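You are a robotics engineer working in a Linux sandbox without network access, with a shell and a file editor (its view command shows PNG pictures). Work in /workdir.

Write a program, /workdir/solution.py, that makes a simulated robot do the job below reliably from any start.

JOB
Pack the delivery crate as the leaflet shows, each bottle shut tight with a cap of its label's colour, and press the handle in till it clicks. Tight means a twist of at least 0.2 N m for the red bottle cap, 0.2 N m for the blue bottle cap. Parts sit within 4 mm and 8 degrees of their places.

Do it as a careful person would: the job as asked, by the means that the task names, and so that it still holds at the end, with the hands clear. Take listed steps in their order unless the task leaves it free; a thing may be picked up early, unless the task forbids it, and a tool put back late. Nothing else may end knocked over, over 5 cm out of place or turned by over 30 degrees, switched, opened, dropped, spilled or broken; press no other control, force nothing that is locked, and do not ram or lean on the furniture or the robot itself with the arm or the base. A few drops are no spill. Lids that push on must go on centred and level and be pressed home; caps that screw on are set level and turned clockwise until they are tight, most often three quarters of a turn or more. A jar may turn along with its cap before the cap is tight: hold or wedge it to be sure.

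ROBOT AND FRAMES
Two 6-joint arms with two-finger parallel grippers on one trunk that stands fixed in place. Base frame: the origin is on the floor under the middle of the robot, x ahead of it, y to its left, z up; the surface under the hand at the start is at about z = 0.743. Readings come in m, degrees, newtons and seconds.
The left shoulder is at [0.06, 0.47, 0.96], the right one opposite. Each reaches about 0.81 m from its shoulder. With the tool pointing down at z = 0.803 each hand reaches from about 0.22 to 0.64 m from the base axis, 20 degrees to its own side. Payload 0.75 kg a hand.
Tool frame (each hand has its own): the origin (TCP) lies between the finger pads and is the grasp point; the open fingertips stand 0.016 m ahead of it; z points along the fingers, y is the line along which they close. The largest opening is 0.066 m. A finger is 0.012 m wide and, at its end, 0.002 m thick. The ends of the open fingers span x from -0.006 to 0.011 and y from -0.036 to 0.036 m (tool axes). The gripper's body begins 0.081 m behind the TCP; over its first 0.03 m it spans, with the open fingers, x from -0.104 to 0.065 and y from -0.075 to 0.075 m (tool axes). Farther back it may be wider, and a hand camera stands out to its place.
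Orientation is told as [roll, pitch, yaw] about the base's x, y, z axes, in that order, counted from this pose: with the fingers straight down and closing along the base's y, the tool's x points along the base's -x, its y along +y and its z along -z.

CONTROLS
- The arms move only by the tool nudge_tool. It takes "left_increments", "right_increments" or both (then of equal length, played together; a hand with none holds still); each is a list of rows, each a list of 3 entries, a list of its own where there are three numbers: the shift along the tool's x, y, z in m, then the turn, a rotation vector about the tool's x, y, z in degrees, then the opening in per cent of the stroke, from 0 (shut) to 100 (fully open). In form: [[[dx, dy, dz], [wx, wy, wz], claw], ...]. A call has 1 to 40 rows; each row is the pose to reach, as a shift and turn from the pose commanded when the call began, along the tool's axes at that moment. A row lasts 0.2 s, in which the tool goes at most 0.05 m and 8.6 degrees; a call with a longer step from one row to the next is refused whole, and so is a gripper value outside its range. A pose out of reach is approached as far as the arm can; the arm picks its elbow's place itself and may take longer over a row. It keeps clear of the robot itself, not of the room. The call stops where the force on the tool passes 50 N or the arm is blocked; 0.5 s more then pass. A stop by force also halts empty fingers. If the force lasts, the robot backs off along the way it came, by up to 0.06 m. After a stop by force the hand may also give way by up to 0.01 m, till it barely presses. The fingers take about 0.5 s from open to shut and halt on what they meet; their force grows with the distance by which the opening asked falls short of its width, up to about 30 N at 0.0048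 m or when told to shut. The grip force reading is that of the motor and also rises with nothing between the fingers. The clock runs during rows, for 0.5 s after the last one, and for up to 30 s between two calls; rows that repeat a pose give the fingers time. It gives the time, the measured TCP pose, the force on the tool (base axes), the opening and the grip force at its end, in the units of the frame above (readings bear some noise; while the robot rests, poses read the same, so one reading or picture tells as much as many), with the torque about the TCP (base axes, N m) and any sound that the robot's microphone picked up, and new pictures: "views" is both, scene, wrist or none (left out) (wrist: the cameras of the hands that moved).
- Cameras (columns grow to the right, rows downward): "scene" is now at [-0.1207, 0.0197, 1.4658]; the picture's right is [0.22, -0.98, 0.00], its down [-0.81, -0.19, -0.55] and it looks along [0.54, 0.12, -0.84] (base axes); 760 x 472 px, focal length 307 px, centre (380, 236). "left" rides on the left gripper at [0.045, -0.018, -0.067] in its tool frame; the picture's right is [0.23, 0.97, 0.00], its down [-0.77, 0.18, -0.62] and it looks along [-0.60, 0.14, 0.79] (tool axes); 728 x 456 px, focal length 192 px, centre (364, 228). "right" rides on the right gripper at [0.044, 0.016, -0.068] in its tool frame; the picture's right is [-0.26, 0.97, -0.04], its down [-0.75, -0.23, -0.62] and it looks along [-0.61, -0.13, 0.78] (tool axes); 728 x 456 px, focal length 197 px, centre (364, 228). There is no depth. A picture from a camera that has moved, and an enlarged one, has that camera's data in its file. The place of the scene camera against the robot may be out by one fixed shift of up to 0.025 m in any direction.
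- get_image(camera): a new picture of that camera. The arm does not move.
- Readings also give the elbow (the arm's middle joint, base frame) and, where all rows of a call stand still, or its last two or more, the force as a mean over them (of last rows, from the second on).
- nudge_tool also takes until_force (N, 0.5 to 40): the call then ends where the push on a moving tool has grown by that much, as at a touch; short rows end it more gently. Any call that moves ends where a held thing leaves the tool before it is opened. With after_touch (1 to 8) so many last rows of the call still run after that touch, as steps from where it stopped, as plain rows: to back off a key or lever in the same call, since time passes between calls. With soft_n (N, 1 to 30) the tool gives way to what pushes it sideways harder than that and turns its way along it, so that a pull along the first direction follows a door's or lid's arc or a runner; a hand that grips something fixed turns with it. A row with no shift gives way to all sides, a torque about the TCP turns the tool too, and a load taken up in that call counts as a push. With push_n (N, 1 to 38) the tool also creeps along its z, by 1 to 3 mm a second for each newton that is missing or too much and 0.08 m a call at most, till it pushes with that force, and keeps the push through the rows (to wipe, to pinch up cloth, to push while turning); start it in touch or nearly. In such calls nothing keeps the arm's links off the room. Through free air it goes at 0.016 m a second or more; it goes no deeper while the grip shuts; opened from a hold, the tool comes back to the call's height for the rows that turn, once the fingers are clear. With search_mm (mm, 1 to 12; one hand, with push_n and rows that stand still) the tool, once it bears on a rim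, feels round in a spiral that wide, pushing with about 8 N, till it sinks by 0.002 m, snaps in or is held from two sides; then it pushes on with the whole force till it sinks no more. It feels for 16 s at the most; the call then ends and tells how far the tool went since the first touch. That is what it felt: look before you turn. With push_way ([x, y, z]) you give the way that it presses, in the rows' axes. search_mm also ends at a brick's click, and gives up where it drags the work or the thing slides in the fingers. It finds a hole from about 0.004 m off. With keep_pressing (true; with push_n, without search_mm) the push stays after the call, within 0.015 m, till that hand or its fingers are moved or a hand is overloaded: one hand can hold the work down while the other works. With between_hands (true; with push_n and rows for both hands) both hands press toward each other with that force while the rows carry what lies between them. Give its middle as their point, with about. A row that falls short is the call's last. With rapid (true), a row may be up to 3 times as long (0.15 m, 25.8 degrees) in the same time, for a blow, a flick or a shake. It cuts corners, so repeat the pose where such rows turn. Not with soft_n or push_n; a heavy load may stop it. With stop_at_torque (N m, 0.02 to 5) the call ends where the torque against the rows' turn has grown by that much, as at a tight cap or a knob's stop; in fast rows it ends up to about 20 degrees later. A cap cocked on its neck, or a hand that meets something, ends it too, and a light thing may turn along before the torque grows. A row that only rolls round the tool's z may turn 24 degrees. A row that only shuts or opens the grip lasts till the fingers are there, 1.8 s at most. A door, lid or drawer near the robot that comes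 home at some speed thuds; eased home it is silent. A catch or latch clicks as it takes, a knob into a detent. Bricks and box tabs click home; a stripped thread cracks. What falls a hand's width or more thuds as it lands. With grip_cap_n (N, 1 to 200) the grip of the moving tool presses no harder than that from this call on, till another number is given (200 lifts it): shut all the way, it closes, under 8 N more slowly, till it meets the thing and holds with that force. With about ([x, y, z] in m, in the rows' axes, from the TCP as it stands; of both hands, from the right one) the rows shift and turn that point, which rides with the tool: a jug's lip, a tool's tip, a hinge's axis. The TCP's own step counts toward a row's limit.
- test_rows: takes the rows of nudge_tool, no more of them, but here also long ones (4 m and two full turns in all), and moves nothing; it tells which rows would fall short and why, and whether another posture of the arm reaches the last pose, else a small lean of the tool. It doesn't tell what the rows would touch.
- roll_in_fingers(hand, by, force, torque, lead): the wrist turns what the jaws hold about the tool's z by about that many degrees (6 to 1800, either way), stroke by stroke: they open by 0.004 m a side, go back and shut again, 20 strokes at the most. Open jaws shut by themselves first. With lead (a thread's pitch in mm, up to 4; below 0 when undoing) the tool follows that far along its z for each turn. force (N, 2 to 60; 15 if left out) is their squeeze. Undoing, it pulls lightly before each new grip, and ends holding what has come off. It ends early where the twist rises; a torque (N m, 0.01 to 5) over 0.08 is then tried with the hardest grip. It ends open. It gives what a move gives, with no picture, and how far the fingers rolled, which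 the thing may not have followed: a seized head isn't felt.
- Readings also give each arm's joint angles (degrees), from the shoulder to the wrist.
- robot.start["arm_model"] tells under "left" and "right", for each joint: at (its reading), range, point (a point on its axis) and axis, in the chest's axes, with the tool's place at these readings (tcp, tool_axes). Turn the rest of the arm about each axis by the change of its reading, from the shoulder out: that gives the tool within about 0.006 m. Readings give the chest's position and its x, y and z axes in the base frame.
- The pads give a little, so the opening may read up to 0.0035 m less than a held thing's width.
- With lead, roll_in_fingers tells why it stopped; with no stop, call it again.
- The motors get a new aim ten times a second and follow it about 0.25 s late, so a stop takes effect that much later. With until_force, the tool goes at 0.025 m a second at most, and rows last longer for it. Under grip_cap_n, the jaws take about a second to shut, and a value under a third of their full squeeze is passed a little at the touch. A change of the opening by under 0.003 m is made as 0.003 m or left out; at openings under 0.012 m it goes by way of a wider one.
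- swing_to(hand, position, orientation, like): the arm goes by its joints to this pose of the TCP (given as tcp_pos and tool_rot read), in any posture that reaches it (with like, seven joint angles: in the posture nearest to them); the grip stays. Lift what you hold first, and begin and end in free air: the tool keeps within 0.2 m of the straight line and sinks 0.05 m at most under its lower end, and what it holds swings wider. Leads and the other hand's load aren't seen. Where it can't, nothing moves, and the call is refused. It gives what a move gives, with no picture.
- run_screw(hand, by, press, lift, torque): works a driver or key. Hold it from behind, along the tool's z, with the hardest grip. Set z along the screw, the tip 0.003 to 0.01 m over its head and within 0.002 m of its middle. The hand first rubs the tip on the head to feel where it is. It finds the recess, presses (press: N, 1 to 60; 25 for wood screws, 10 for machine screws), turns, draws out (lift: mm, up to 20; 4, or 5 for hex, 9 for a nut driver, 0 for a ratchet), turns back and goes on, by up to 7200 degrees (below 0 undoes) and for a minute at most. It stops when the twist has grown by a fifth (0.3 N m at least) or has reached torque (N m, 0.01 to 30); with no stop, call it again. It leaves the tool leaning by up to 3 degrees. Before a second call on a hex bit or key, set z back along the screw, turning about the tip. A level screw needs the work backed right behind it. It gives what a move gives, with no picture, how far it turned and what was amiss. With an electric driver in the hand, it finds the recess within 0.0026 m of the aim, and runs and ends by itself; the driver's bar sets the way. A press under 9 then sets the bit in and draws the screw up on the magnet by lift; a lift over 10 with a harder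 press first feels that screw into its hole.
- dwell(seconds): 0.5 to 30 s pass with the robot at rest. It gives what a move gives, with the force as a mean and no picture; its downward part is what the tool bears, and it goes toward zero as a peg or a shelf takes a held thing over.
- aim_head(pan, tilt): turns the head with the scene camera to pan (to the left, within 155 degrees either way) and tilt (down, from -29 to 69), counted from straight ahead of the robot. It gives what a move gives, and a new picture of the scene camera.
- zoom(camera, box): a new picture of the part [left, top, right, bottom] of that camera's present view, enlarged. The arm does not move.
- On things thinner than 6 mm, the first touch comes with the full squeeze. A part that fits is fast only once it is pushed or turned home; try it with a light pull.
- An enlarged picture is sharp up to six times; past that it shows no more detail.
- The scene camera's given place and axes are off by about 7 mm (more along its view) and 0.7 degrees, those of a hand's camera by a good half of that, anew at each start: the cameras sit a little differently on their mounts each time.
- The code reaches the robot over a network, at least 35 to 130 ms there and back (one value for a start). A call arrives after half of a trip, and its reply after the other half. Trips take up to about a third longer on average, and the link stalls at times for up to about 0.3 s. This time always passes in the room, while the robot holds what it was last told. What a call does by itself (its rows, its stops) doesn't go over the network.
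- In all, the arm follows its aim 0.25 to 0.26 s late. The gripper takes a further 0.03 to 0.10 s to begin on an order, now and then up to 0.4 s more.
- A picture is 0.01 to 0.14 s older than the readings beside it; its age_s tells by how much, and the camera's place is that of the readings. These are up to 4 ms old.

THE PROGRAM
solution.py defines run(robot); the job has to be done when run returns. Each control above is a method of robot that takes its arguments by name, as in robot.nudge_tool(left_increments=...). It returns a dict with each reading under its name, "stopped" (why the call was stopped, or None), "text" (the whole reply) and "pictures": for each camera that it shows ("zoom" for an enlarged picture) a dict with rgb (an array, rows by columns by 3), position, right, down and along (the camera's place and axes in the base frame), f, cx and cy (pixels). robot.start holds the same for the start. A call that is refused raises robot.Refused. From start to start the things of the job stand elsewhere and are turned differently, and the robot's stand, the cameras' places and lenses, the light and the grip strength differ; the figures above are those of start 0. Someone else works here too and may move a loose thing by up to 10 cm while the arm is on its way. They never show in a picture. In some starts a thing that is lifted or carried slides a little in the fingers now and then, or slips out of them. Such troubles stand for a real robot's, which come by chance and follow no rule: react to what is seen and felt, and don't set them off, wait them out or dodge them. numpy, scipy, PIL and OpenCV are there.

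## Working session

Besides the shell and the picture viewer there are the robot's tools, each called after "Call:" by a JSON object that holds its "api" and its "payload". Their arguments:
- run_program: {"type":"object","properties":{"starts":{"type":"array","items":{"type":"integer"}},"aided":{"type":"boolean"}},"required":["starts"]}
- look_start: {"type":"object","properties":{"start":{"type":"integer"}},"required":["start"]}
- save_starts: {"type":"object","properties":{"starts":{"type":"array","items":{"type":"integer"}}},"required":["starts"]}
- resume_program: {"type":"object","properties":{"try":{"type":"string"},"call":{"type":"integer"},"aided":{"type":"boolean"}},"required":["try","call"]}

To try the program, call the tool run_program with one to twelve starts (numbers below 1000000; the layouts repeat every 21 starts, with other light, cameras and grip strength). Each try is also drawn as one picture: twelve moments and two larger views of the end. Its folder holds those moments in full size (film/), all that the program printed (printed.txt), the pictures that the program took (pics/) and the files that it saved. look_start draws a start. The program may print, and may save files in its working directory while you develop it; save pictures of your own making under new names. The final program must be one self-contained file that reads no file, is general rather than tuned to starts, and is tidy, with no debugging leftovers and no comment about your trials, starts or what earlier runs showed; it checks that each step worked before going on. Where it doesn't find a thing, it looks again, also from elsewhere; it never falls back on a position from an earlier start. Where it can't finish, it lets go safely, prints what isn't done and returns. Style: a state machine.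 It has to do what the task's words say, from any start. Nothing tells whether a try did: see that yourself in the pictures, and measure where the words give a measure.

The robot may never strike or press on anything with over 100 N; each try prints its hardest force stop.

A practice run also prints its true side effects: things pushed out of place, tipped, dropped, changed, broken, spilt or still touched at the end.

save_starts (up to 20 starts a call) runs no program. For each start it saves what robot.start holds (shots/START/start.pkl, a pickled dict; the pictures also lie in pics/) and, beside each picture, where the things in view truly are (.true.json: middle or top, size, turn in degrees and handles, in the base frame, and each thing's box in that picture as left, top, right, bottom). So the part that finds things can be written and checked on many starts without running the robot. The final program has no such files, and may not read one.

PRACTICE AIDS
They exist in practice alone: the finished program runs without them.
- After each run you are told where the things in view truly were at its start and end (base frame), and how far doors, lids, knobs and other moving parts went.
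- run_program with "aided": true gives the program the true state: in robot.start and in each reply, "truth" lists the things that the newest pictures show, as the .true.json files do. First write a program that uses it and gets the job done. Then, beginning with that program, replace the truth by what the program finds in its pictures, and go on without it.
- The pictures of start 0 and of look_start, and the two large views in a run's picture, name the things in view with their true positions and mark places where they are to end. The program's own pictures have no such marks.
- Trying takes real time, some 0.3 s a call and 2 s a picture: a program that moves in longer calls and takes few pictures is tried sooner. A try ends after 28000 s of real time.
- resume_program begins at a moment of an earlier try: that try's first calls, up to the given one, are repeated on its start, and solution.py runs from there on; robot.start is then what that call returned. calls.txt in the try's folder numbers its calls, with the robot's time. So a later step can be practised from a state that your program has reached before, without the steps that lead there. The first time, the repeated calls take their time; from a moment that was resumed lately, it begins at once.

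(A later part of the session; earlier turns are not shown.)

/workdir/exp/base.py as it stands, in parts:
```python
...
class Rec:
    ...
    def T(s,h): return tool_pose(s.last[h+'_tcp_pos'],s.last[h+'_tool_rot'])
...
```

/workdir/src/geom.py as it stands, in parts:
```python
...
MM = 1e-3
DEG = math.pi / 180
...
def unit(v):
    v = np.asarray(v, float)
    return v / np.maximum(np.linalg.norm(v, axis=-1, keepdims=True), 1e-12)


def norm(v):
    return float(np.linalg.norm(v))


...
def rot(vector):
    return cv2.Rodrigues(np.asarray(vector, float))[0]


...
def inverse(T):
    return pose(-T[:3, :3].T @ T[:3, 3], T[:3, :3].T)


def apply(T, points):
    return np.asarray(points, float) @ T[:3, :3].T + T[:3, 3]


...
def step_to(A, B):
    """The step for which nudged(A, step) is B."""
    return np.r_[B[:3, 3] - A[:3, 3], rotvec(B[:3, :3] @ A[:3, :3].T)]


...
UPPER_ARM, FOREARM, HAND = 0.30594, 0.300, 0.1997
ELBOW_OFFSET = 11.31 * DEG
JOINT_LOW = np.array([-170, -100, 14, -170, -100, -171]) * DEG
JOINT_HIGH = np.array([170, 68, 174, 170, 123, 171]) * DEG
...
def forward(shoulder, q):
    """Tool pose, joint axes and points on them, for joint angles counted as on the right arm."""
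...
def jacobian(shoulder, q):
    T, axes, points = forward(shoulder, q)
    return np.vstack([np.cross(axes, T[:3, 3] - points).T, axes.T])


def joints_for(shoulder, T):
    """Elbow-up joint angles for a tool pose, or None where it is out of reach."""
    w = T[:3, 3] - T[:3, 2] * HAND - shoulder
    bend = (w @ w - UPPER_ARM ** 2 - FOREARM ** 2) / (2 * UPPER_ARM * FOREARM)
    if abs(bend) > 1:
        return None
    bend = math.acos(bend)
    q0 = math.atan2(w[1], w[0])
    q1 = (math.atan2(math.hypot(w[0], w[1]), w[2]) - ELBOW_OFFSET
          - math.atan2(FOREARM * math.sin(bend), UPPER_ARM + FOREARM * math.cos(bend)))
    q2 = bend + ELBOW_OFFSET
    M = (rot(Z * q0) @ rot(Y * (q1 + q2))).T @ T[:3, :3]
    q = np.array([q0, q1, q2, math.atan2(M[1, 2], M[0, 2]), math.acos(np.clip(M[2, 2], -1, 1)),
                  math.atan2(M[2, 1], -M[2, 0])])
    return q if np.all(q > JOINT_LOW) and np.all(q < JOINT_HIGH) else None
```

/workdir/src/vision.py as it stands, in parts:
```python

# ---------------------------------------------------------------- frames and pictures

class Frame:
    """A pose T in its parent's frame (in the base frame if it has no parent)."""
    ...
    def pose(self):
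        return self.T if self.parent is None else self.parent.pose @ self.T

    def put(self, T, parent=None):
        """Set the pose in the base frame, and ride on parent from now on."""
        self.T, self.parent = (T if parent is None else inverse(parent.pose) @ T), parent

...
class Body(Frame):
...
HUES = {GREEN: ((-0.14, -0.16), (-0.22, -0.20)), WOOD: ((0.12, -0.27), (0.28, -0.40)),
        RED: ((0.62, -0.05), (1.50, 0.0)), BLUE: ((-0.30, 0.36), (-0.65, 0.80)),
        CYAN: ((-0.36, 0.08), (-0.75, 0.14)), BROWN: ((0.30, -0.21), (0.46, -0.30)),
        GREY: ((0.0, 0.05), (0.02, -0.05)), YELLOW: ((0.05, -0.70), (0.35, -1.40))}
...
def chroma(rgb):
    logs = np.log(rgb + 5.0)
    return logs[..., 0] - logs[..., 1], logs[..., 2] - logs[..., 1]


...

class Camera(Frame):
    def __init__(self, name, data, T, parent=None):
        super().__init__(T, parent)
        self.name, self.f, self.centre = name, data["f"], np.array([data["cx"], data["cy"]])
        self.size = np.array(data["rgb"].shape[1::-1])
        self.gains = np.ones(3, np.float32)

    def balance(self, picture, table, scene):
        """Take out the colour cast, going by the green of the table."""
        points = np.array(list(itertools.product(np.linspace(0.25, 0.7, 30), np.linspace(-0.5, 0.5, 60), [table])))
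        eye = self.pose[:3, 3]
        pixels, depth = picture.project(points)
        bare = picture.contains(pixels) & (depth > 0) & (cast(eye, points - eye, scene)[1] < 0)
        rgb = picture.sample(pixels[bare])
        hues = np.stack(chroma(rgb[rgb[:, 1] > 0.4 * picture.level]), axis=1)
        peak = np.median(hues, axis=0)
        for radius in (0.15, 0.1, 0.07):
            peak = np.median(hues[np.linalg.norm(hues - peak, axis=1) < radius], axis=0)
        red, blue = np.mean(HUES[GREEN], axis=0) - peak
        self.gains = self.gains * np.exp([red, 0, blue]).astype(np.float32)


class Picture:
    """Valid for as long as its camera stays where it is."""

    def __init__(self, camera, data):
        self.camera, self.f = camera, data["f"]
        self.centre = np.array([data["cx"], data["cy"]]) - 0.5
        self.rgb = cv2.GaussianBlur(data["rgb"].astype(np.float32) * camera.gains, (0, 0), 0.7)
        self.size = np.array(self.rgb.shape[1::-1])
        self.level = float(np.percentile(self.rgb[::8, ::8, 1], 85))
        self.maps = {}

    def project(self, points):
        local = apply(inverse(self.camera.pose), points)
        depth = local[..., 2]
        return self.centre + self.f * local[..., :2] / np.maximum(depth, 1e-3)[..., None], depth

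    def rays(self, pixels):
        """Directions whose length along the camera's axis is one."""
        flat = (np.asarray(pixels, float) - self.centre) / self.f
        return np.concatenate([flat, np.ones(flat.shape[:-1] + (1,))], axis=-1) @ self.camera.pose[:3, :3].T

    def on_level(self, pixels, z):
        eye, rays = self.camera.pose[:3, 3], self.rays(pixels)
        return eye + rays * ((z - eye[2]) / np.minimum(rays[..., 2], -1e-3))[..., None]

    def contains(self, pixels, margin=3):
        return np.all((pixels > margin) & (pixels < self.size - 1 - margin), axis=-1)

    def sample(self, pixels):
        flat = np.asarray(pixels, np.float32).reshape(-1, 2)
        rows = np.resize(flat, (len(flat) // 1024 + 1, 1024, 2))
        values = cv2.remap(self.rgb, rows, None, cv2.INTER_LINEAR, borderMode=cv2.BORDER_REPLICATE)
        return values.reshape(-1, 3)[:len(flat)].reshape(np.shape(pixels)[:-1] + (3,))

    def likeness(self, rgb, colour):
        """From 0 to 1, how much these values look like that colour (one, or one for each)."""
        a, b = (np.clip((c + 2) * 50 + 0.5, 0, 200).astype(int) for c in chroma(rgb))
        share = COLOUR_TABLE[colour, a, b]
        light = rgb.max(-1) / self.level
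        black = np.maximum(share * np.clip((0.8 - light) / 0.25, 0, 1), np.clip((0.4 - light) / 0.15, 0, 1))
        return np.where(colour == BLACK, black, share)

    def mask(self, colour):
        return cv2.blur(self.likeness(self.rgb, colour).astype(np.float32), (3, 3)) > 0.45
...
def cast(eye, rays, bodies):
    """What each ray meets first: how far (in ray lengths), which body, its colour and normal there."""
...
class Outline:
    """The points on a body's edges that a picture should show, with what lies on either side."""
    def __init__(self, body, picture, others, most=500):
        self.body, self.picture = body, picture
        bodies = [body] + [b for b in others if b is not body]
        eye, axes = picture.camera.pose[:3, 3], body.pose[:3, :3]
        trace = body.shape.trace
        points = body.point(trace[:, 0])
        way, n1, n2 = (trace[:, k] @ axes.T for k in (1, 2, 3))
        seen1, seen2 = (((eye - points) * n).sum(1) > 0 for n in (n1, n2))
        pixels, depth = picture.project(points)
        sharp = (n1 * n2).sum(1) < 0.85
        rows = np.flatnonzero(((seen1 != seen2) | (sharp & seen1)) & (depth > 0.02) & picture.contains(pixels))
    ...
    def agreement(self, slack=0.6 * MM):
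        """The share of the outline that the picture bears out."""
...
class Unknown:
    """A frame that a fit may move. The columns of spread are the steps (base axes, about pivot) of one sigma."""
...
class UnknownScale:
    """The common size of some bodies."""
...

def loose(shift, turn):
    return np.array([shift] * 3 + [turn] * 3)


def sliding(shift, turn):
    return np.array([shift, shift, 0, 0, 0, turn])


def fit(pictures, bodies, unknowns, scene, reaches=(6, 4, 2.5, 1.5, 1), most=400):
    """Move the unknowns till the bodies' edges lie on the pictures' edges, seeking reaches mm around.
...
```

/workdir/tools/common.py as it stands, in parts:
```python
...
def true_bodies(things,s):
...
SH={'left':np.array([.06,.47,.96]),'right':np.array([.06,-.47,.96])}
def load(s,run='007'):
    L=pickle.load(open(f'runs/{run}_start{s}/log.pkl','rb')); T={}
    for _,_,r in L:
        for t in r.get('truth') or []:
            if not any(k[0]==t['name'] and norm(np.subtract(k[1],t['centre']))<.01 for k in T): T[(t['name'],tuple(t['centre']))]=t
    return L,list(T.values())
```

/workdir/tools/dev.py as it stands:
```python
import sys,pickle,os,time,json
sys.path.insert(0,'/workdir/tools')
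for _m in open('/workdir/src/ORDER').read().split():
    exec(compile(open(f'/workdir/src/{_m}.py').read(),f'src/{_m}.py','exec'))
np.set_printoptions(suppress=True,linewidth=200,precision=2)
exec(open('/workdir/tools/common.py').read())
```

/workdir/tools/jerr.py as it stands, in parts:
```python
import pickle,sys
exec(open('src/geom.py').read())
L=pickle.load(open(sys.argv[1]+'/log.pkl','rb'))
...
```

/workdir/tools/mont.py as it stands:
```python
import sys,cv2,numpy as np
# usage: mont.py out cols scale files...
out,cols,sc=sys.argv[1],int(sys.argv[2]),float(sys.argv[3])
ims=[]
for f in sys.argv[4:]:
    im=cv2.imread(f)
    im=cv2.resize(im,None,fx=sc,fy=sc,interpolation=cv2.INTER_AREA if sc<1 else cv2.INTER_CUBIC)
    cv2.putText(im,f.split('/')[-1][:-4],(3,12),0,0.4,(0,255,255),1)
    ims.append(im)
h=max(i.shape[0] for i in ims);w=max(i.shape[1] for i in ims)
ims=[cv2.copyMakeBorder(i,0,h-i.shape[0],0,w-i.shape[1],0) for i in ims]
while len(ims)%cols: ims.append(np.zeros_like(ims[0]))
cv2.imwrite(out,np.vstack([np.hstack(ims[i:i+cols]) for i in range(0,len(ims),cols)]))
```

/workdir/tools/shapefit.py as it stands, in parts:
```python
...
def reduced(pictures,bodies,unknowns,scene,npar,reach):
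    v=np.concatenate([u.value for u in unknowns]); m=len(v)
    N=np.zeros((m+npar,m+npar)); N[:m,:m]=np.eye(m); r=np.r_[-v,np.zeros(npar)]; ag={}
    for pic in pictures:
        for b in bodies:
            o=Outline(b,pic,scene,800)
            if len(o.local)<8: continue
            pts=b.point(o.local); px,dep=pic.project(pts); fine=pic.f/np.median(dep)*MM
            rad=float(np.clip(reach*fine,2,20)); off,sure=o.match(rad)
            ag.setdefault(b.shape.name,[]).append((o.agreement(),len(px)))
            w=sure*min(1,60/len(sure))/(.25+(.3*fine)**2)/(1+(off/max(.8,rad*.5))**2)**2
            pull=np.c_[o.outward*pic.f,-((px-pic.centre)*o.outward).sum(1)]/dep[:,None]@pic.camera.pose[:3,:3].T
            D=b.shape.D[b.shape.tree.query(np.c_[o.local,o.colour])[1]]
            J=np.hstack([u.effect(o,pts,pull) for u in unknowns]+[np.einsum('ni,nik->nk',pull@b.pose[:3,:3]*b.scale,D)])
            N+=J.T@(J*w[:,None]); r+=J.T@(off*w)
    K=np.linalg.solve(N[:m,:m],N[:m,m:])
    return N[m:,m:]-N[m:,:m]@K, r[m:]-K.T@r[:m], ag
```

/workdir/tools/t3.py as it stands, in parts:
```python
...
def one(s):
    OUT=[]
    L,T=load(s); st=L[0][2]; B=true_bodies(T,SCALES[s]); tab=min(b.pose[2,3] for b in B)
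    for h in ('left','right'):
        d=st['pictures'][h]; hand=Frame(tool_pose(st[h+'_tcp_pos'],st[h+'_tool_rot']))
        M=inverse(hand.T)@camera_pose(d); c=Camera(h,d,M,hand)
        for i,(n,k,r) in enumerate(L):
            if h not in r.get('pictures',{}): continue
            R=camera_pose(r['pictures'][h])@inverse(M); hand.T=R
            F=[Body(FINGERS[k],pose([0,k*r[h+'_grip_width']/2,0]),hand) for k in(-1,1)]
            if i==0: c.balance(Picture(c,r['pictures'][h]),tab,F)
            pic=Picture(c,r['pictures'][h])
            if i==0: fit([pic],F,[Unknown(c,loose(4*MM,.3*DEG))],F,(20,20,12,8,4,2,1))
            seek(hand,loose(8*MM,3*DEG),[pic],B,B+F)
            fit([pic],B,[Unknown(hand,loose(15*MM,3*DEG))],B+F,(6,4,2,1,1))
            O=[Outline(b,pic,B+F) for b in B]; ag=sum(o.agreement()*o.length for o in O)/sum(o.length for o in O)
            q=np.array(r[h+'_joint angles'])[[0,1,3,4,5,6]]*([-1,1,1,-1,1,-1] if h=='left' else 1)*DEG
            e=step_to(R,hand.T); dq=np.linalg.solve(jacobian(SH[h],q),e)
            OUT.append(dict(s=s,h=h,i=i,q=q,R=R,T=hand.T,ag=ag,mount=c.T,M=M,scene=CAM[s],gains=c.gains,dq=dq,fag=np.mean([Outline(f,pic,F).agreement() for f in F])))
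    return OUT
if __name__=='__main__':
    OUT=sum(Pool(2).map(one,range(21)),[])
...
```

```bash
cd /workdir; cat > tools/t8.py <<'EOF'
from dev import *
V=pickle.load(open('tmp/views.pkl','rb'))
np.set_printoptions(precision=1,floatmode='fixed')
for s,h in ((9,'left'),(16,'right'),(4,'left')):
    for v in V:
        if (v['s'],v['h'])==(s,h): print(v['i'],(v['q']/DEG).round().astype(int),step_to(v['R'],v['T'])/loose(MM,DEG),step_to(np.eye(4),inverse(v['R'])@v['T'])/loose(MM,DEG),v['dq']/DEG)
    print()
E=np.array([step_to(v['R'],v['T'])/loose(MM,DEG) for v in V]); print(E.mean(0),E.std(0),abs(E).max(0))
D=np.array([v['dq']/DEG for v in V]).reshape(42,13,6); print(D.mean((0,1)),D.mean(1).std(0),D.std(1).mean(0))
EOF
python3 tools/t8.py
```

```text
0 [-50   5  75   0 101 -49] [ 0.5 -9.2  2.8 -4.9  1.8  3.5] [-0.5 -9.2 -2.9  4.9  1.8 -3.4] [ 1.5 -0.2 -0.3 -4.6 -2.0 -2.7]
9 [-38   6 101   0  74  -6] [-3.3 -8.6  0.4 -4.9 -0.8  5.3] [-1.7 -9.0 -0.5  3.9 -3.2 -5.2] [ 0.5 -1.8  2.2 -3.6 -4.0 -3.7]
11 [ -9  41  51 -26 103 115] [ 1.5 -4.1  7.1 -2.8 -1.4  5.6] [-5.7  3.5 -5.0 -5.2 -1.5 -3.4] [ 0.9 -3.5  5.4 -3.3 -5.3 -2.5]
13 [-35  32  65   0  86 -14] [-0.5 -6.9  2.2 -4.8 -0.6  4.8] [-1.9 -6.6 -2.3  4.4 -2.2 -4.6] [ 0.8 -1.8  2.6 -3.7 -4.0 -3.5]
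15 [-60  47  42  29  86 -77] [-4.6 -4.1 -2.2 -5.8  1.5  2.2] [ 5.9 -2.6 -0.9  3.5  3.2 -4.4] [ 0.6 -2.9  4.8 -3.9 -4.6 -4.5]
17 [-22   0 104   0  77  63] [-1.7 -8.6  3.5 -4.4 -1.6  5.4] [-8.4 -2.4 -3.5 -1.2 -4.6 -5.3] [ 0.6 -1.9  1.5 -3.7 -2.8 -3.8]
19 [-32  11  90   0  80  -1] [-2.0 -8.4  1.5 -4.8 -1.0  4.9] [-2.6 -8.2 -1.6  3.7 -3.3 -4.9] [ 0.6 -1.7  2.1 -3.7 -3.7 -3.6]
21 [-64  27  69  29  79 -79] [-6.6 -5.5 -2.7 -5.7  2.1  2.8] [ 7.8 -4.2 -1.5  3.2  3.2 -4.9] [ 0.5 -1.4  1.7 -3.8 -3.0 -3.8]
23 [-30   4 104   0  73 -24] [-0.4 -7.8  1.9 -4.6 -1.0  5.5] [-0.4 -7.8 -2.0  4.6 -1.4 -5.4] [ 0.9 -1.4  1.4 -3.8 -3.1 -3.4]
25 [-41 -14 118   0  77 -45] [ -2.3 -10.5   3.9  -4.7   0.8   5.2] [  3.0 -10.3  -4.0   4.7   1.2  -5.1] [ 1.0 -0.9  0.0 -4.2 -1.7 -3.2]
27 [-47  37  52   0  92  10] [-3.7 -9.0  1.8 -4.9  0.2  4.2] [-5.5 -8.1 -1.9  3.0 -3.9 -4.1] [ 0.4 -2.2  3.5 -3.6 -4.6 -3.9]
29 [-19  27  65   0  90  73] [-0.0 -6.0  2.7 -4.4 -2.0  4.6] [-5.9  0.0 -2.7 -2.0 -4.5 -4.5] [ 0.8 -2.2  3.0 -3.7 -4.1 -3.7]
31 [-23  39  49 -15  92  80] [-1.0 -6.0  7.4 -4.2 -1.1  5.0] [-7.7  0.2 -5.6 -3.3 -4.0 -4.3] [ 0.6 -3.6  5.7 -3.3 -5.7 -3.3]

0 [56 37 48  0 96 56] [ 5.0  3.7 -2.2 -2.5 -2.6 -2.7] [-5.1  3.7  2.1  2.5 -2.5  2.7] [ 1.1  2.5 -3.9 -3.5  2.1  3.5]
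34 [ 33  35  50   0  96 -24] [-1.2  3.0 -0.8 -3.2 -3.0 -2.7] [-1.9  2.6  0.8  4.2  1.1  2.8] [ 2.0 -0.6  1.2 -4.2 -1.3  4.3]
36 [ 36  14  85   0  84 -13] [ 2.2  2.0 -1.4 -3.3 -2.7 -1.9] [-3.0 -0.3  1.3  4.1  0.6  2.0] [ 2.0  0.4 -0.3 -4.1 -0.4  4.5]
38 [ 47  40  41   0 100 -30] [ 3.7  3.8 -1.9 -2.6 -2.5 -2.9] [-4.6 -2.8  1.8  3.0  1.9  2.9] [ 1.3  2.1 -3.4 -3.5  1.5  3.6]
40 [66 36 52  0 94 93] [ 3.2  0.6 -1.5 -1.5 -3.2 -2.5] [-2.6  2.1  1.4 -0.2 -3.4  2.6] [ 1.0  0.5 -0.6 -3.4  0.1  3.4]
42 [ 54   0 114  19  41 -37] [-2.0  5.3 -4.5 -1.7 -1.3 -0.9] [-2.1  2.9  6.3  1.8  1.4  0.0] [ 2.1  0.9 -0.7 -4.6 -0.8  5.3]
44 [ 58   0 108  -9  46  18] [ 1.4  6.8  0.8 -1.0 -2.0 -1.1] [-5.5  3.9  1.9  2.3 -0.7 -0.0] [ 1.8  1.2 -1.3 -4.5  0.5  4.7]
46 [ 62  17  93 -25  51  54] [ 1.6  7.4  3.6 -0.2 -2.5 -0.8] [-5.3  6.4 -1.3  1.3 -2.2  0.3] [ 1.3  0.9 -1.4 -3.6  0.7  3.6]
48 [ 49  42  40   0 100 -37] [-0.6  5.1 -1.8 -2.5 -3.4 -3.0] [-5.0  0.9  1.8  3.5  2.2  3.1] [ 1.9  0.8 -1.2 -4.2  0.0  4.3]
50 [ 36  29  64   0  89 -73] [-1.3  3.6 -0.8 -3.1 -3.1 -2.2] [-3.8  0.1  0.8  1.9  3.8  2.3] [ 2.1 -0.3  0.7 -4.1 -1.1  4.6]
52 [65 13 95 -7 60 29] [ 3.5  5.7  0.1 -1.1 -2.6 -1.2] [-6.2  2.3  1.3  2.7 -1.4  0.7] [ 1.4  1.3 -1.6 -3.8  0.7  3.9]
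54 [ 52  -2 105   6  64 -23] [ 1.9  3.2 -3.0 -2.0 -2.5 -1.5] [-2.8 -0.9  3.8  3.3  1.2  0.8] [ 2.1  0.7 -0.4 -4.3 -0.7  4.7]
56 [50  3 99  0 79 53] [ 2.2  0.5 -7.7 -2.2 -4.0 -1.8] [-2.3  0.7  7.6  2.0 -4.0  1.9] [ 2.2  0.1  1.4 -4.5 -2.3  4.9]

0 [-16   5  97   0  80 -16] [ 3.6 -2.4  0.3  1.0 -3.6  1.1] [-3.6 -2.4 -0.4 -0.9 -3.6 -1.2] [-1.2 -1.3  1.6  1.9 -3.5 -2.7]
9 [-50  27  67   4  73 -18] [ -0.2 -10.8   3.5  -1.8  -3.1   0.8] [-6.4 -9.1 -2.1 -0.4 -3.6 -0.7] [-1.4 -0.7  1.1  1.8 -3.5 -2.6]
11 [-38   1 105   0  75   8] [  4.5 -10.7   1.1  -0.2  -2.8   1.1] [-10.8  -4.1  -1.4  -1.9  -2.1  -1.1] [-1.8  0.3 -0.6  1.6 -2.0 -3.3]
13 [-57  -3 119  12  37 -21] [ -2.4 -15.0   8.0  -2.5  -1.4  -0.2] [-11.4 -12.4  -3.1   0.8  -2.7  -0.3] [-1.7  0.1 -0.9  1.4 -1.7 -2.8]
15 [-42 -17 125  -2  59   9] [ 2.5 -9.5  3.8 -1.2 -2.8  0.9] [-9.6 -4.2 -1.6 -1.6 -2.7 -0.5] [-2.1 -0.4  0.0  1.9 -2.6 -3.6]
17 [-52  41  47   0  93 -32] [ -0.2 -11.0  -1.0  -1.4  -3.8   1.6] [ -3.4 -10.5   0.7   0.2  -4.0  -1.7] [-1.5 -1.1  2.2  2.0 -4.5 -3.0]
19 [-49   9  94   0  79 -42] [ 3.6 -9.7  0.1 -1.3 -2.9  1.1] [-4.8 -9.2 -0.4  0.9 -3.1 -1.2] [-1.2 -0.1  0.0  1.3 -2.8 -2.6]
21 [-50  33  51   0  97 -21] [  0.6 -11.5  -0.8  -1.3  -3.6   1.7] [-6.1 -9.8  0.6 -0.6 -3.8 -1.8] [-1.5 -0.7  1.3  1.9 -3.9 -3.1]
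23 [-61  33  61   0  88 -66] [  1.0 -11.1  -0.7  -2.0  -2.9   1.5] [  0.1 -11.1   0.5   2.3  -2.6  -1.5] [-1.1 -0.2  0.5  1.4 -3.4 -2.6]
25 [-37  24  73   0  84 -10] [ 1.4 -7.9 -0.5 -0.5 -4.1  1.3] [-4.8 -6.5  0.3 -1.3 -3.8 -1.4] [-1.5 -1.3  2.2  2.0 -4.4 -3.1]
27 [-58  24  75   0  83 -28] [  1.2 -12.7  -0.5  -1.8  -3.0   1.3] [ -7.4 -10.4   0.2   0.1  -3.4  -1.3] [-1.4  0.1 -0.2  1.5 -3.1 -2.9]
29 [-20  29  58   0  94  63] [-0.2 -6.6  1.1  0.8 -4.0  1.6] [-6.6 -0.9 -1.1 -4.0  0.3 -1.7] [-1.6 -2.5  3.9  2.1 -4.9 -3.1]
31 [-61   7  96   9  66 -36] [  1.3 -13.9   4.3  -2.3  -2.0   0.6] [ -8.3 -11.6  -2.6   1.0  -2.9  -0.8] [-1.2  0.4 -0.9  1.2 -2.2 -2.4]

[ 1.5 -0.3  1.0 -0.5 -0.3  0.4] [3.1 4.2 2.3 1.8 1.5 2.0] [29.0 15.0 14.5  5.8  6.4  5.6]
[ 0.1  0.2 -0.5 -0.4 -0.1 -0.3] [0.8 0.9 1.3 1.9 1.7 2.0] [0.4 0.7 1.2 0.4 0.8 0.6]
```

```bash
cd /workdir && cat > tools/t8.py <<'EOF'
from dev import *
V=pickle.load(open('tmp/views.pkl','rb'))
np.set_printoptions(precision=2,floatmode='fixed')
LG={}
for s in range(21):
    L,_=load(s)
    for v in V:
        if v['s']==s:
            c=L[v['i']][2].get('cmd',{}).get(v['h']); v['dc']=np.zeros(6) if c is None else joints_for(SH[v['h']],c)-v['q']
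def cols(v,terms):
    q=v['q']; sh=SH[v['h']]; J=jacobian(sh,q); T,ax,pts=forward(sh,q); R=T[:3,:3]; C=[]
    tau=np.array([sum(m*(np.cross(p-pts[j],-Z*9.81)@ax[j]) for k,(m,p) in enumerate([(0.8,(pts[1]+pts[2]*3)/4),(0.74,(pts[2]+pts[3])/2),(0.75,pts[3]+R[:,2]*.09)]) if [1,2,5][k]>=j) for j in range(6)])
    if 'o' in terms: C.append(J*2*DEG)
    if 't' in terms: C.append(np.vstack([R,0*R])*8*MM)
    if 'r' in terms: C.append(np.vstack([0*R,R])[:,:2]*.5*DEG)
    if 'b' in terms: C.append(np.eye(6)[:,:3]*8*MM)
    if 'B' in terms: C.append(np.vstack([np.cross(np.eye(3),T[:3,3]-sh).T,np.eye(3)])[:,:2]*.5*DEG)
    if 'g' in terms: C.append((J*tau)[:,[1,2,3,4]]*DEG*np.array([.3,.5,2,2]))
    if 'k' in terms: C.append((J*np.sign(v['dc']))[:,[0,3,4,5]]*.5*DEG)
    if 'G' in terms: C.append((J*np.tanh(tau/.03))[:,[3,4]]*.5*DEG)
    if 's' in terms: C.append(J*(q-np.array([-.7 if v['h']=='left' else .7,.3,1.4,0,1.4,0]))*.02)
    if 'l' in terms: C.append(np.vstack([np.c_[unit(pts[2]-pts[1]),unit(pts[3]-pts[2])],np.zeros((3,2))])*3*MM)
    return np.hstack(C)
if __name__=='__main__':
  for terms in sys.argv[1:]:
    Rs=[];P=[]
    for g in range(42):
        vs=V[g*13+1:g*13+13]; w=1/loose(.6*MM,.15*DEG)
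        A=np.vstack([cols(v,terms)*w[:,None] for v in vs]); y=np.concatenate([step_to(v['R'],v['T'])*w for v in vs]); W=np.ones(len(y))
        for _ in range(5):
            p=np.linalg.solve(A.T@(A*W[:,None])+np.eye(A.shape[1]),A.T@(W*y)); r=(y-A@p).reshape(-1,6); W=np.repeat(1/(1+(r**2).mean(1)/4),6)
        Rs.append(r/w/loose(MM,DEG)); P.append(p)
    Rs=np.vstack(Rs); print(terms,1.48*np.median(abs(Rs),0),Rs.std(0))
  P=np.array(P); print(P.mean(0),'\n',P.std(0)); pickle.dump(P,open('tmp/P.pkl','wb'))
EOF
python3 tools/t8.py o ot ob otr obr otbr otbrB otbrg otbrk otbrG otbrs otbrl otbrgk otbrgkG
```

```text
o [1.76 1.49 1.25 0.19 0.33 0.10] [2.44 1.69 1.64 0.27 0.46 0.19]
ot [1.04 0.80 0.99 0.19 0.32 0.09] [1.95 1.11 1.44 0.26 0.45 0.17]
ob [1.27 1.05 1.10 0.18 0.31 0.09] [2.12 1.19 1.45 0.25 0.44 0.17]
otr [1.01 0.76 0.93 0.15 0.24 0.08] [1.93 1.08 1.41 0.21 0.41 0.15]
obr [1.25 1.05 1.09 0.13 0.25 0.08] [2.12 1.18 1.43 0.20 0.41 0.16]
otbr [0.80 0.49 0.72 0.13 0.23 0.08] [1.78 0.74 1.19 0.20 0.40 0.15]
otbrB [0.79 0.52 0.53 0.12 0.23 0.08] [1.76 0.74 1.07 0.19 0.39 0.15]
otbrg [0.81 0.50 0.70 0.13 0.21 0.08] [1.76 0.74 1.19 0.19 0.38 0.14]
otbrk [0.77 0.46 0.71 0.13 0.22 0.08] [1.76 0.73 1.20 0.20 0.39 0.15]
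otbrG [0.79 0.51 0.72 0.13 0.21 0.08] [1.79 0.74 1.20 0.19 0.39 0.15]
otbrs [0.77 0.48 0.70 0.11 0.20 0.08] [1.70 0.73 1.20 0.19 0.38 0.16]
otbrl [0.81 0.53 0.69 0.14 0.23 0.08] [1.69 0.73 1.19 0.20 0.40 0.15]
otbrgk [0.75 0.47 0.70 0.12 0.21 0.08] [1.75 0.73 1.19 0.19 0.38 0.14]
otbrgkG [0.74 0.48 0.70 0.12 0.21 0.08] [1.74 0.72 1.19 0.19 0.38 0.14]
[ 0.04  0.14 -0.04 -0.16 -0.27 -0.17 -0.33 -0.00  0.39  0.11  0.21 -0.19  0.05  0.56 -0.06 -0.01  0.18  0.15  0.02 -0.02 -0.00  0.01  0.06  0.06] 
 [0.32 0.29 0.40 0.96 0.63 0.91 0.09 0.11 0.41 0.44 0.38 0.57 0.34 0.51 0.12 0.44 0.33 0.25 0.07 0.07 0.05 0.08 0.21 0.15]
```

```bash
cd /workdir
python3 tools/mont.py tmp/m11.png 3 0.8 runs/006_start0/p/{24z,25z,26z,29z,45z,56z,57z,60z,65z}.png
```

```text
(no output)
```

View /workdir/tmp/m11.png

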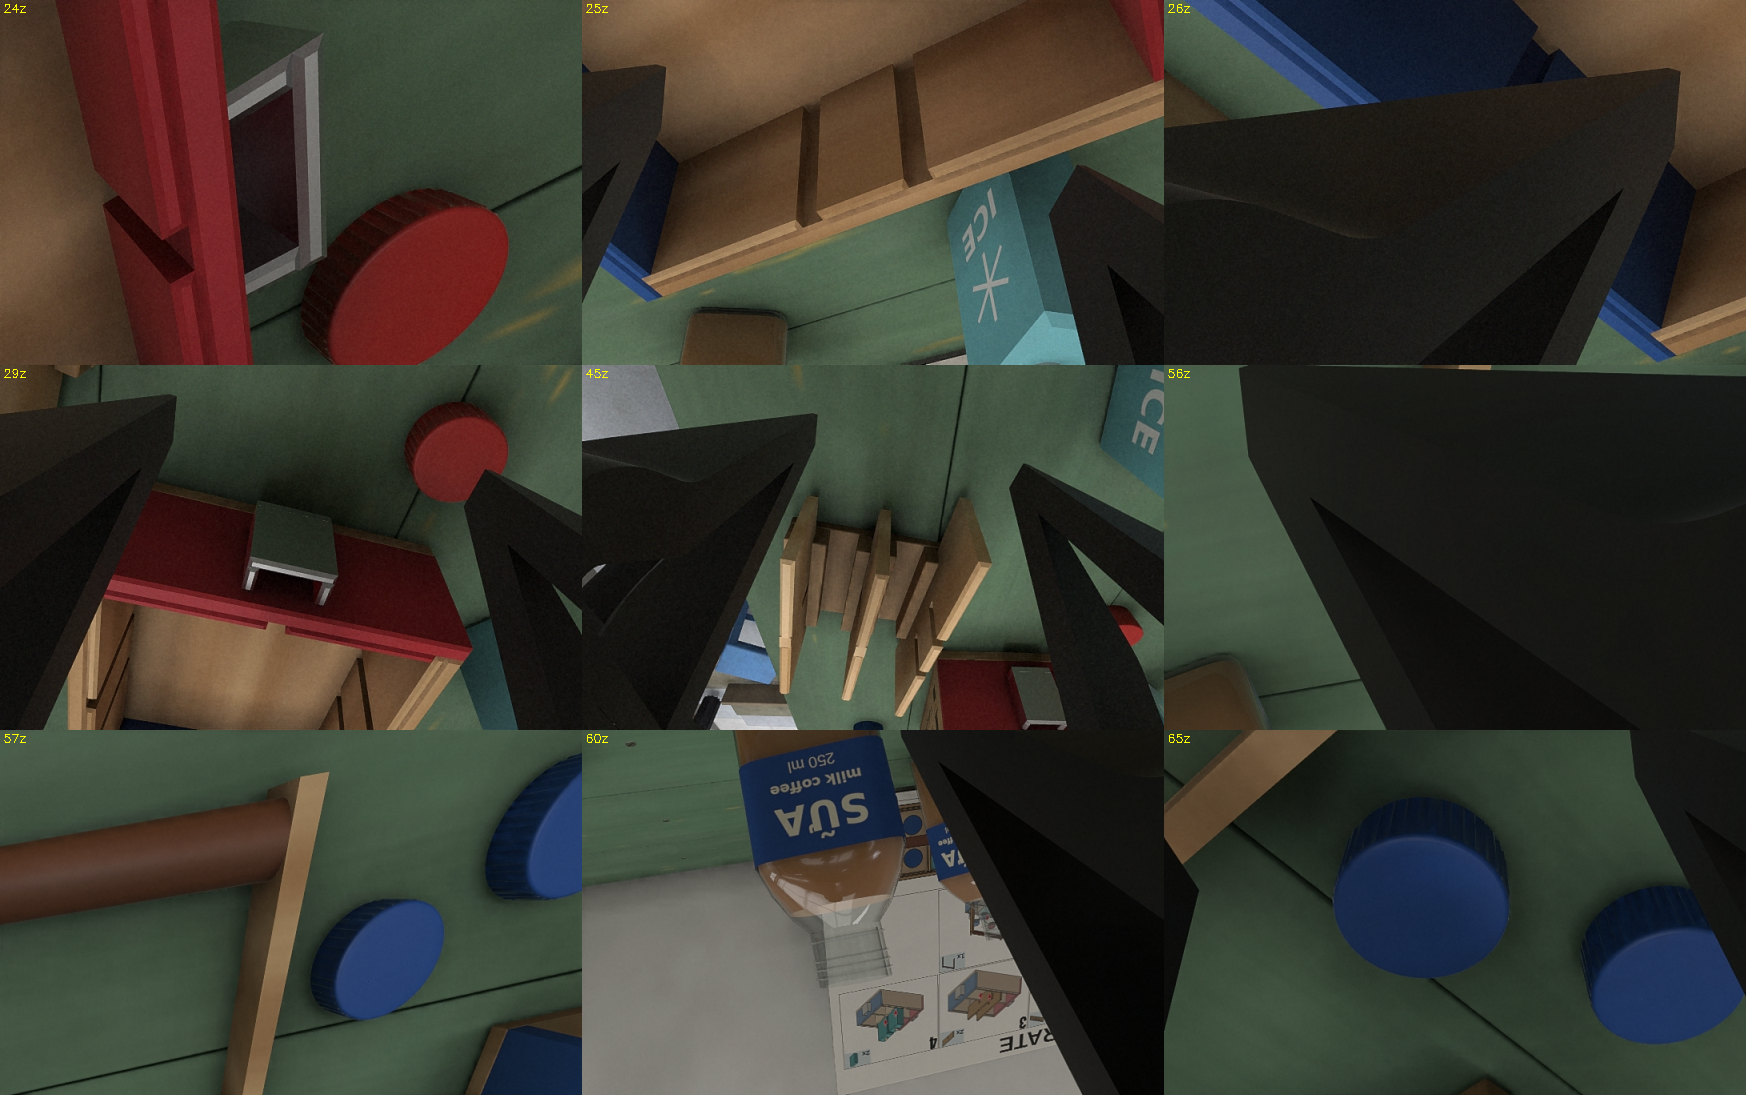

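```bash
cd /workdir && python3 - <<'EOF'
s=open('src/geom.py').read()
a=s.index('def joints_for')
s=s[:a]+'''def joints_for(shoulder, T):
    """Elbow-up joint angles for a tool pose; the arm is stretched where that is out of reach."""
    w = T[:3, 3] - T[:3, 2] * HAND - shoulder
    bend = math.acos(np.clip((w @ w - UPPER_ARM ** 2 - FOREARM ** 2) / (2 * UPPER_ARM * FOREARM), -1, 1))
    q0 = math.atan2(w[1], w[0])
    q1 = (math.atan2(math.hypot(w[0], w[1]), w[2]) - ELBOW_OFFSET
          - math.atan2(FOREARM * math.sin(bend), UPPER_ARM + FOREARM * math.cos(bend)))
    q2 = bend + ELBOW_OFFSET
    M = (rot(Z * q0) @ rot(Y * (q1 + q2))).T @ T[:3, :3]
    return np.array([q0, q1, q2, math.atan2(M[1, 2], M[0, 2]), math.acos(np.clip(M[2, 2], -1, 1)),
                     math.atan2(M[2, 1], -M[2, 0])])


def within_limits(q, margin=0.0):
    return bool(np.all(q > JOINT_LOW + margin) and np.all(q < JOINT_HIGH - margin))


class Linkage:
    """An arm's true geometry: errors of the joints' zeros, of the shoulder's place and of the tool's."""

    SPREAD = np.r_[np.array([0.8, 0.8, 1, 2.2, 1.8, 2.2]) * DEG, [4 * MM] * 3, [1.5 * MM] * 3, [0.3 * DEG] * 3]

    def __init__(self, shoulder):
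        self.shoulder, self.errors = np.asarray(shoulder, float), np.zeros(len(self.SPREAD))

    def tool(self, q, errors=None):
        e = self.errors if errors is None else errors
        return forward(self.shoulder + e[6:9], q + e[:6])[0] @ pose(e[9:12], rot(e[12:]))

    def joints(self, T):
        e = self.errors
        return joints_for(self.shoulder + e[6:9], T @ inverse(pose(e[9:12], rot(e[12:])))) - e[:6]
'''
open('src/geom.py','w').write(s)

s=open('src/vision.py').read()
a=s.index('class Camera(Frame)'); b=s.index('    def on_level(')
s=s[:a]+'''class Picture:
    """A picture taken from the frame eye, with the robot's parts where they were at the time."""

    def __init__(self, data, eye, gains, robot_parts):
        self.eye, self.robot_parts, self.f = eye, robot_parts, data["f"]
        self.centre = np.array([data["cx"], data["cy"]]) - 0.5
        self.rgb = cv2.GaussianBlur(data["rgb"].astype(np.float32) * np.float32(gains), (0, 0), 0.7)
        self.size = np.array(self.rgb.shape[1::-1])
        self.level = float(np.percentile(self.rgb[::8, ::8, 1], 85))
        self.maps = {}

    def colour_cast(self, table):
        """The gains that give the table its usual green."""
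        points = np.array(list(itertools.product(np.linspace(0.25, 0.7, 30), np.linspace(-0.5, 0.5, 60), [table])))
        eye = self.eye.pose[:3, 3]
        pixels, depth = self.project(points)
        rgb = self.sample(pixels[self.contains(pixels) & (depth > 0) & (cast(eye, points - eye, self.robot_parts)[1] < 0)])
        hues = np.stack(chroma(rgb[rgb[:, 1] > 0.4 * self.level]), axis=1)
        peak = np.median(hues, axis=0)
        for share in (70, 50, 50):
            gaps = np.linalg.norm(hues - peak, axis=1)
            peak = np.median(hues[gaps <= np.percentile(gaps, share)], axis=0)
        red, blue = np.mean(HUES[GREEN], axis=0) - peak
        return np.exp([red, 0, blue])

    def project(self, points):
        local = apply(inverse(self.eye.pose), points)
        depth = local[..., 2]
        return self.centre + self.f * local[..., :2] / np.maximum(depth, 1e-3)[..., None], depth

    def rays(self, pixels):
        """Directions whose length along the camera's axis is one."""
        flat = (np.asarray(pixels, float) - self.centre) / self.f
        return np.concatenate([flat, np.ones(flat.shape[:-1] + (1,))], axis=-1) @ self.eye.pose[:3, :3].T

'''+s[b:]
s=s.replace('.camera.','.eye.').replace("bodies = [body] + [b for b in others if b is not body]","bodies = [body] + [b for b in others + picture.robot_parts if b is not body]")
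a=s.index('def loose(')
s=s[:a]+'''class UnknownLinkage:
    """The errors of an arm, seen from its hand's frames at some joint angles."""

    def __init__(self, linkage, postures):
        self.linkage, self.postures, self.value = linkage, postures, linkage.errors / linkage.SPREAD
        self.slopes = {hand: np.transpose([step_to(linkage.tool(q), linkage.tool(q, linkage.errors + 0.01 * e)) * 100
                                           for e in np.diag(linkage.SPREAD)]) for hand, q in postures}

    def set(self, value):
        self.value, self.linkage.errors = value, value * self.linkage.SPREAD
        for hand, q in self.postures:
            hand.T = self.linkage.tool(q)

    def effect(self, outline, points, pull):
        hand = outline.picture.eye.parent
        if hand not in self.slopes:
            return np.zeros((len(points), len(self.value)))
        return -np.c_[pull, np.cross(points - hand.T[:3, 3], pull)] @ self.slopes[hand]

    def follow_hands(self):
        """Take the errors that explain best where the hands' frames stand now."""
        weight = 1 / loose(4 * MM, 0.5 * DEG)
        J = np.vstack([self.slopes[hand] * weight[:, None] for hand, _ in self.postures])
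        miss = np.concatenate([step_to(self.linkage.tool(q), hand.T) * weight for hand, q in self.postures])
        self.set(self.value + np.linalg.solve(J.T @ J + np.eye(len(self.value)), J.T @ miss - self.value))


'''+s[a:]
open('src/vision.py','w').write(s)
EOF
sed -i 's/pic.camera.pose/pic.eye.pose/' tools/shapefit.py
cat > tools/bundle.py <<'EOF'
from shapefit import *
from multiprocessing import Pool
V=pickle.load(open('tmp/views.pkl','rb'))
def finger_pics(L,h,eyeT,gains,idx):
    hand=Frame(np.eye(4)); eye=Frame(eyeT,hand); P=[]
    for i in idx:
        r=L[i][2]; F=[Body(FINGERS[k],pose([0,k*r[h+'_grip_width']/2,0]),hand) for k in(-1,1)]
        P.append(Picture(r['pictures'][h],eye,gains,F))
    return eye,P
def setup(s,idx=None):
    L,T=load(s); st=L[0][2]; B=true_bodies(T,SCALES[s]); table=Frame(pose([0,0,min(b.pose[2,3] for b in B)]))
    for b in B:
        P=b.pose.copy(); 
        if b.shape is HANDLE: P[2,3]=table.T[2,3]+.010*b.scale
        else: P[2,3]=table.T[2,3]+(.006*b.scale if P[2,3]>table.T[2,3]+.003 else 0)
        b.put(P,table)
    vs=[v for v in V if v['s']==s]; cam=Frame(vs[0]['scene'])
    g=Picture(L[3][2]['pictures']['scene'],cam,1,[]).colour_cast(table.T[2,3])
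    pics=[Picture(L[i][2]['pictures']['zoom'],cam,g,[]) for i in range(4,8)]
    U=[Unknown(cam,loose(.02,1*DEG)),Unknown(table,[0,0,.0003,0,0,0]),UnknownScale(B,.004)]+[Unknown(b,sliding(.0003,.3*DEG)) for b in B]
    for h in ('left','right'):
        lk=Linkage(SH[h]); post=[]
        for v in [v for v in vs if v['h']==h][1:]:
            r=L[v['i']][2]; hand=Frame(v['T']); F=[Body(FINGERS[k],pose([0,k*r[h+'_grip_width']/2,0]),hand) for k in(-1,1)]
            pics.append(Picture(r['pictures'][h],Frame(v['mount'],hand),v['gains'],F)); post.append((hand,joints_for(SH[h],v['R'])))
        u=UnknownLinkage(lk,post); u.follow_hands(); U.append(u)
    return L,B,pics,U
def one(s):
    Linkage.SPREAD[9:12]=5*MM
    L,B,pics,U=setup(s); t=time.time()
    fit(pics,B,U,B,(4,2,1,1),150)
    A=[]
    for p in pics:
        O=[Outline(b,p,B) for b in B]; A.append(sum(o.agreement()*o.length for o in O)/sum(o.length for o in O))
    un=np.r_[[DEG]*6,[MM]*6,[DEG]*3]
    print(s,'%.0fs'%(time.time()-t),'ag %.2f %.2f (free %.2f)'%(np.mean(A[4:]),min(A[4:]),np.mean([v['ag'] for v in V if v['s']==s])),'sc %.4f'%(B[0].scale/SCALES[s]),*['\n   '+str(u.linkage.errors/un) for u in U[-2:]],flush=True)
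if __name__=='__main__':
    np.set_printoptions(precision=1,floatmode='fixed')
    Pool(2).map(one,[0,1,4,9,13,16])
EOF
export OMP_NUM_THREADS=1 OPENBLAS_NUM_THREADS=1; time python3 tools/bundle.py
```

```text
1 5s ag 0.73 0.63 (free 0.74) sc 0.9932 
   [ 1.5 -0.2 -0.2 -4.1 -0.6  1.3 -4.1  1.8 -0.8 -2.4  0.8  0.3  0.1 -0.0  0.0] 
   [ 0.6  0.2  0.0 -1.5  1.9 -1.6  8.6 -0.1 -0.5 -2.8  0.7 -1.3  0.1  0.1 -0.0]
0 5s ag 0.79 0.67 (free 0.77) sc 0.9941 
   [-0.7  0.1 -0.3  2.5  0.7 -1.6  0.6 -2.4 -1.1 -3.0 -0.0  0.5 -0.1  0.2 -0.0] 
   [ 0.3 -0.3 -0.1 -0.8 -0.4 -1.0 -0.9 -0.1 -3.0 -2.2 -0.0  0.7 -0.0  0.2 -0.0]
4 4s ag 0.78 0.68 (free 0.76) sc 0.9912 
   [ -0.3   0.2   0.0   1.9  -3.4  -1.9 -12.0  -3.0   0.5  -3.7   0.6   0.7   0.2   0.2  -0.0] 
   [-0.2 -0.2  0.1  0.6  0.2 -3.5  0.2  0.2 -1.3 -2.0  0.0  1.5  0.2 -0.2 -0.1]
9 5s ag 0.75 0.63 (free 0.74) sc 0.9935 
   [  1.4  -0.1   0.1  -3.9  -3.5  -2.8 -11.9   2.3   0.9  -3.1   0.1  -0.4  -0.1   0.3  -0.1] 
   [-0.3 -0.3 -0.0  0.8  0.1  0.7  0.3 -0.7 -0.7 -2.0 -0.8  2.4  1.0  0.3  0.0]
13 4s ag 0.79 0.70 (free 0.77) sc 0.9932 
   [ 0.3 -0.1 -0.2 -1.7 -2.5 -0.1 -9.8  2.8 -0.3 -2.6  0.7  0.4  0.1  0.4 -0.0] 
   [-0.2 -0.2  0.3  0.6 -0.4 -0.4 -0.1 -1.5  0.1 -3.3  0.4  0.2  0.1  0.0 -0.0]
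16 4s ag 0.78 0.69 (free 0.76) sc 0.9926 
   [ 0.1 -0.0 -0.2 -0.2 -2.2  0.4 -8.7 -0.0 -0.7 -2.4 -0.0 -0.4 -0.0  0.1  0.0] 
   [ 1.1  0.2 -0.1 -3.6 -0.0  3.5 -0.7  2.6 -1.0 -2.6  0.4  0.5  0.4  0.2  0.1]
real	0m14.355s
user	0m27.608s
sys	0m0.166s
```

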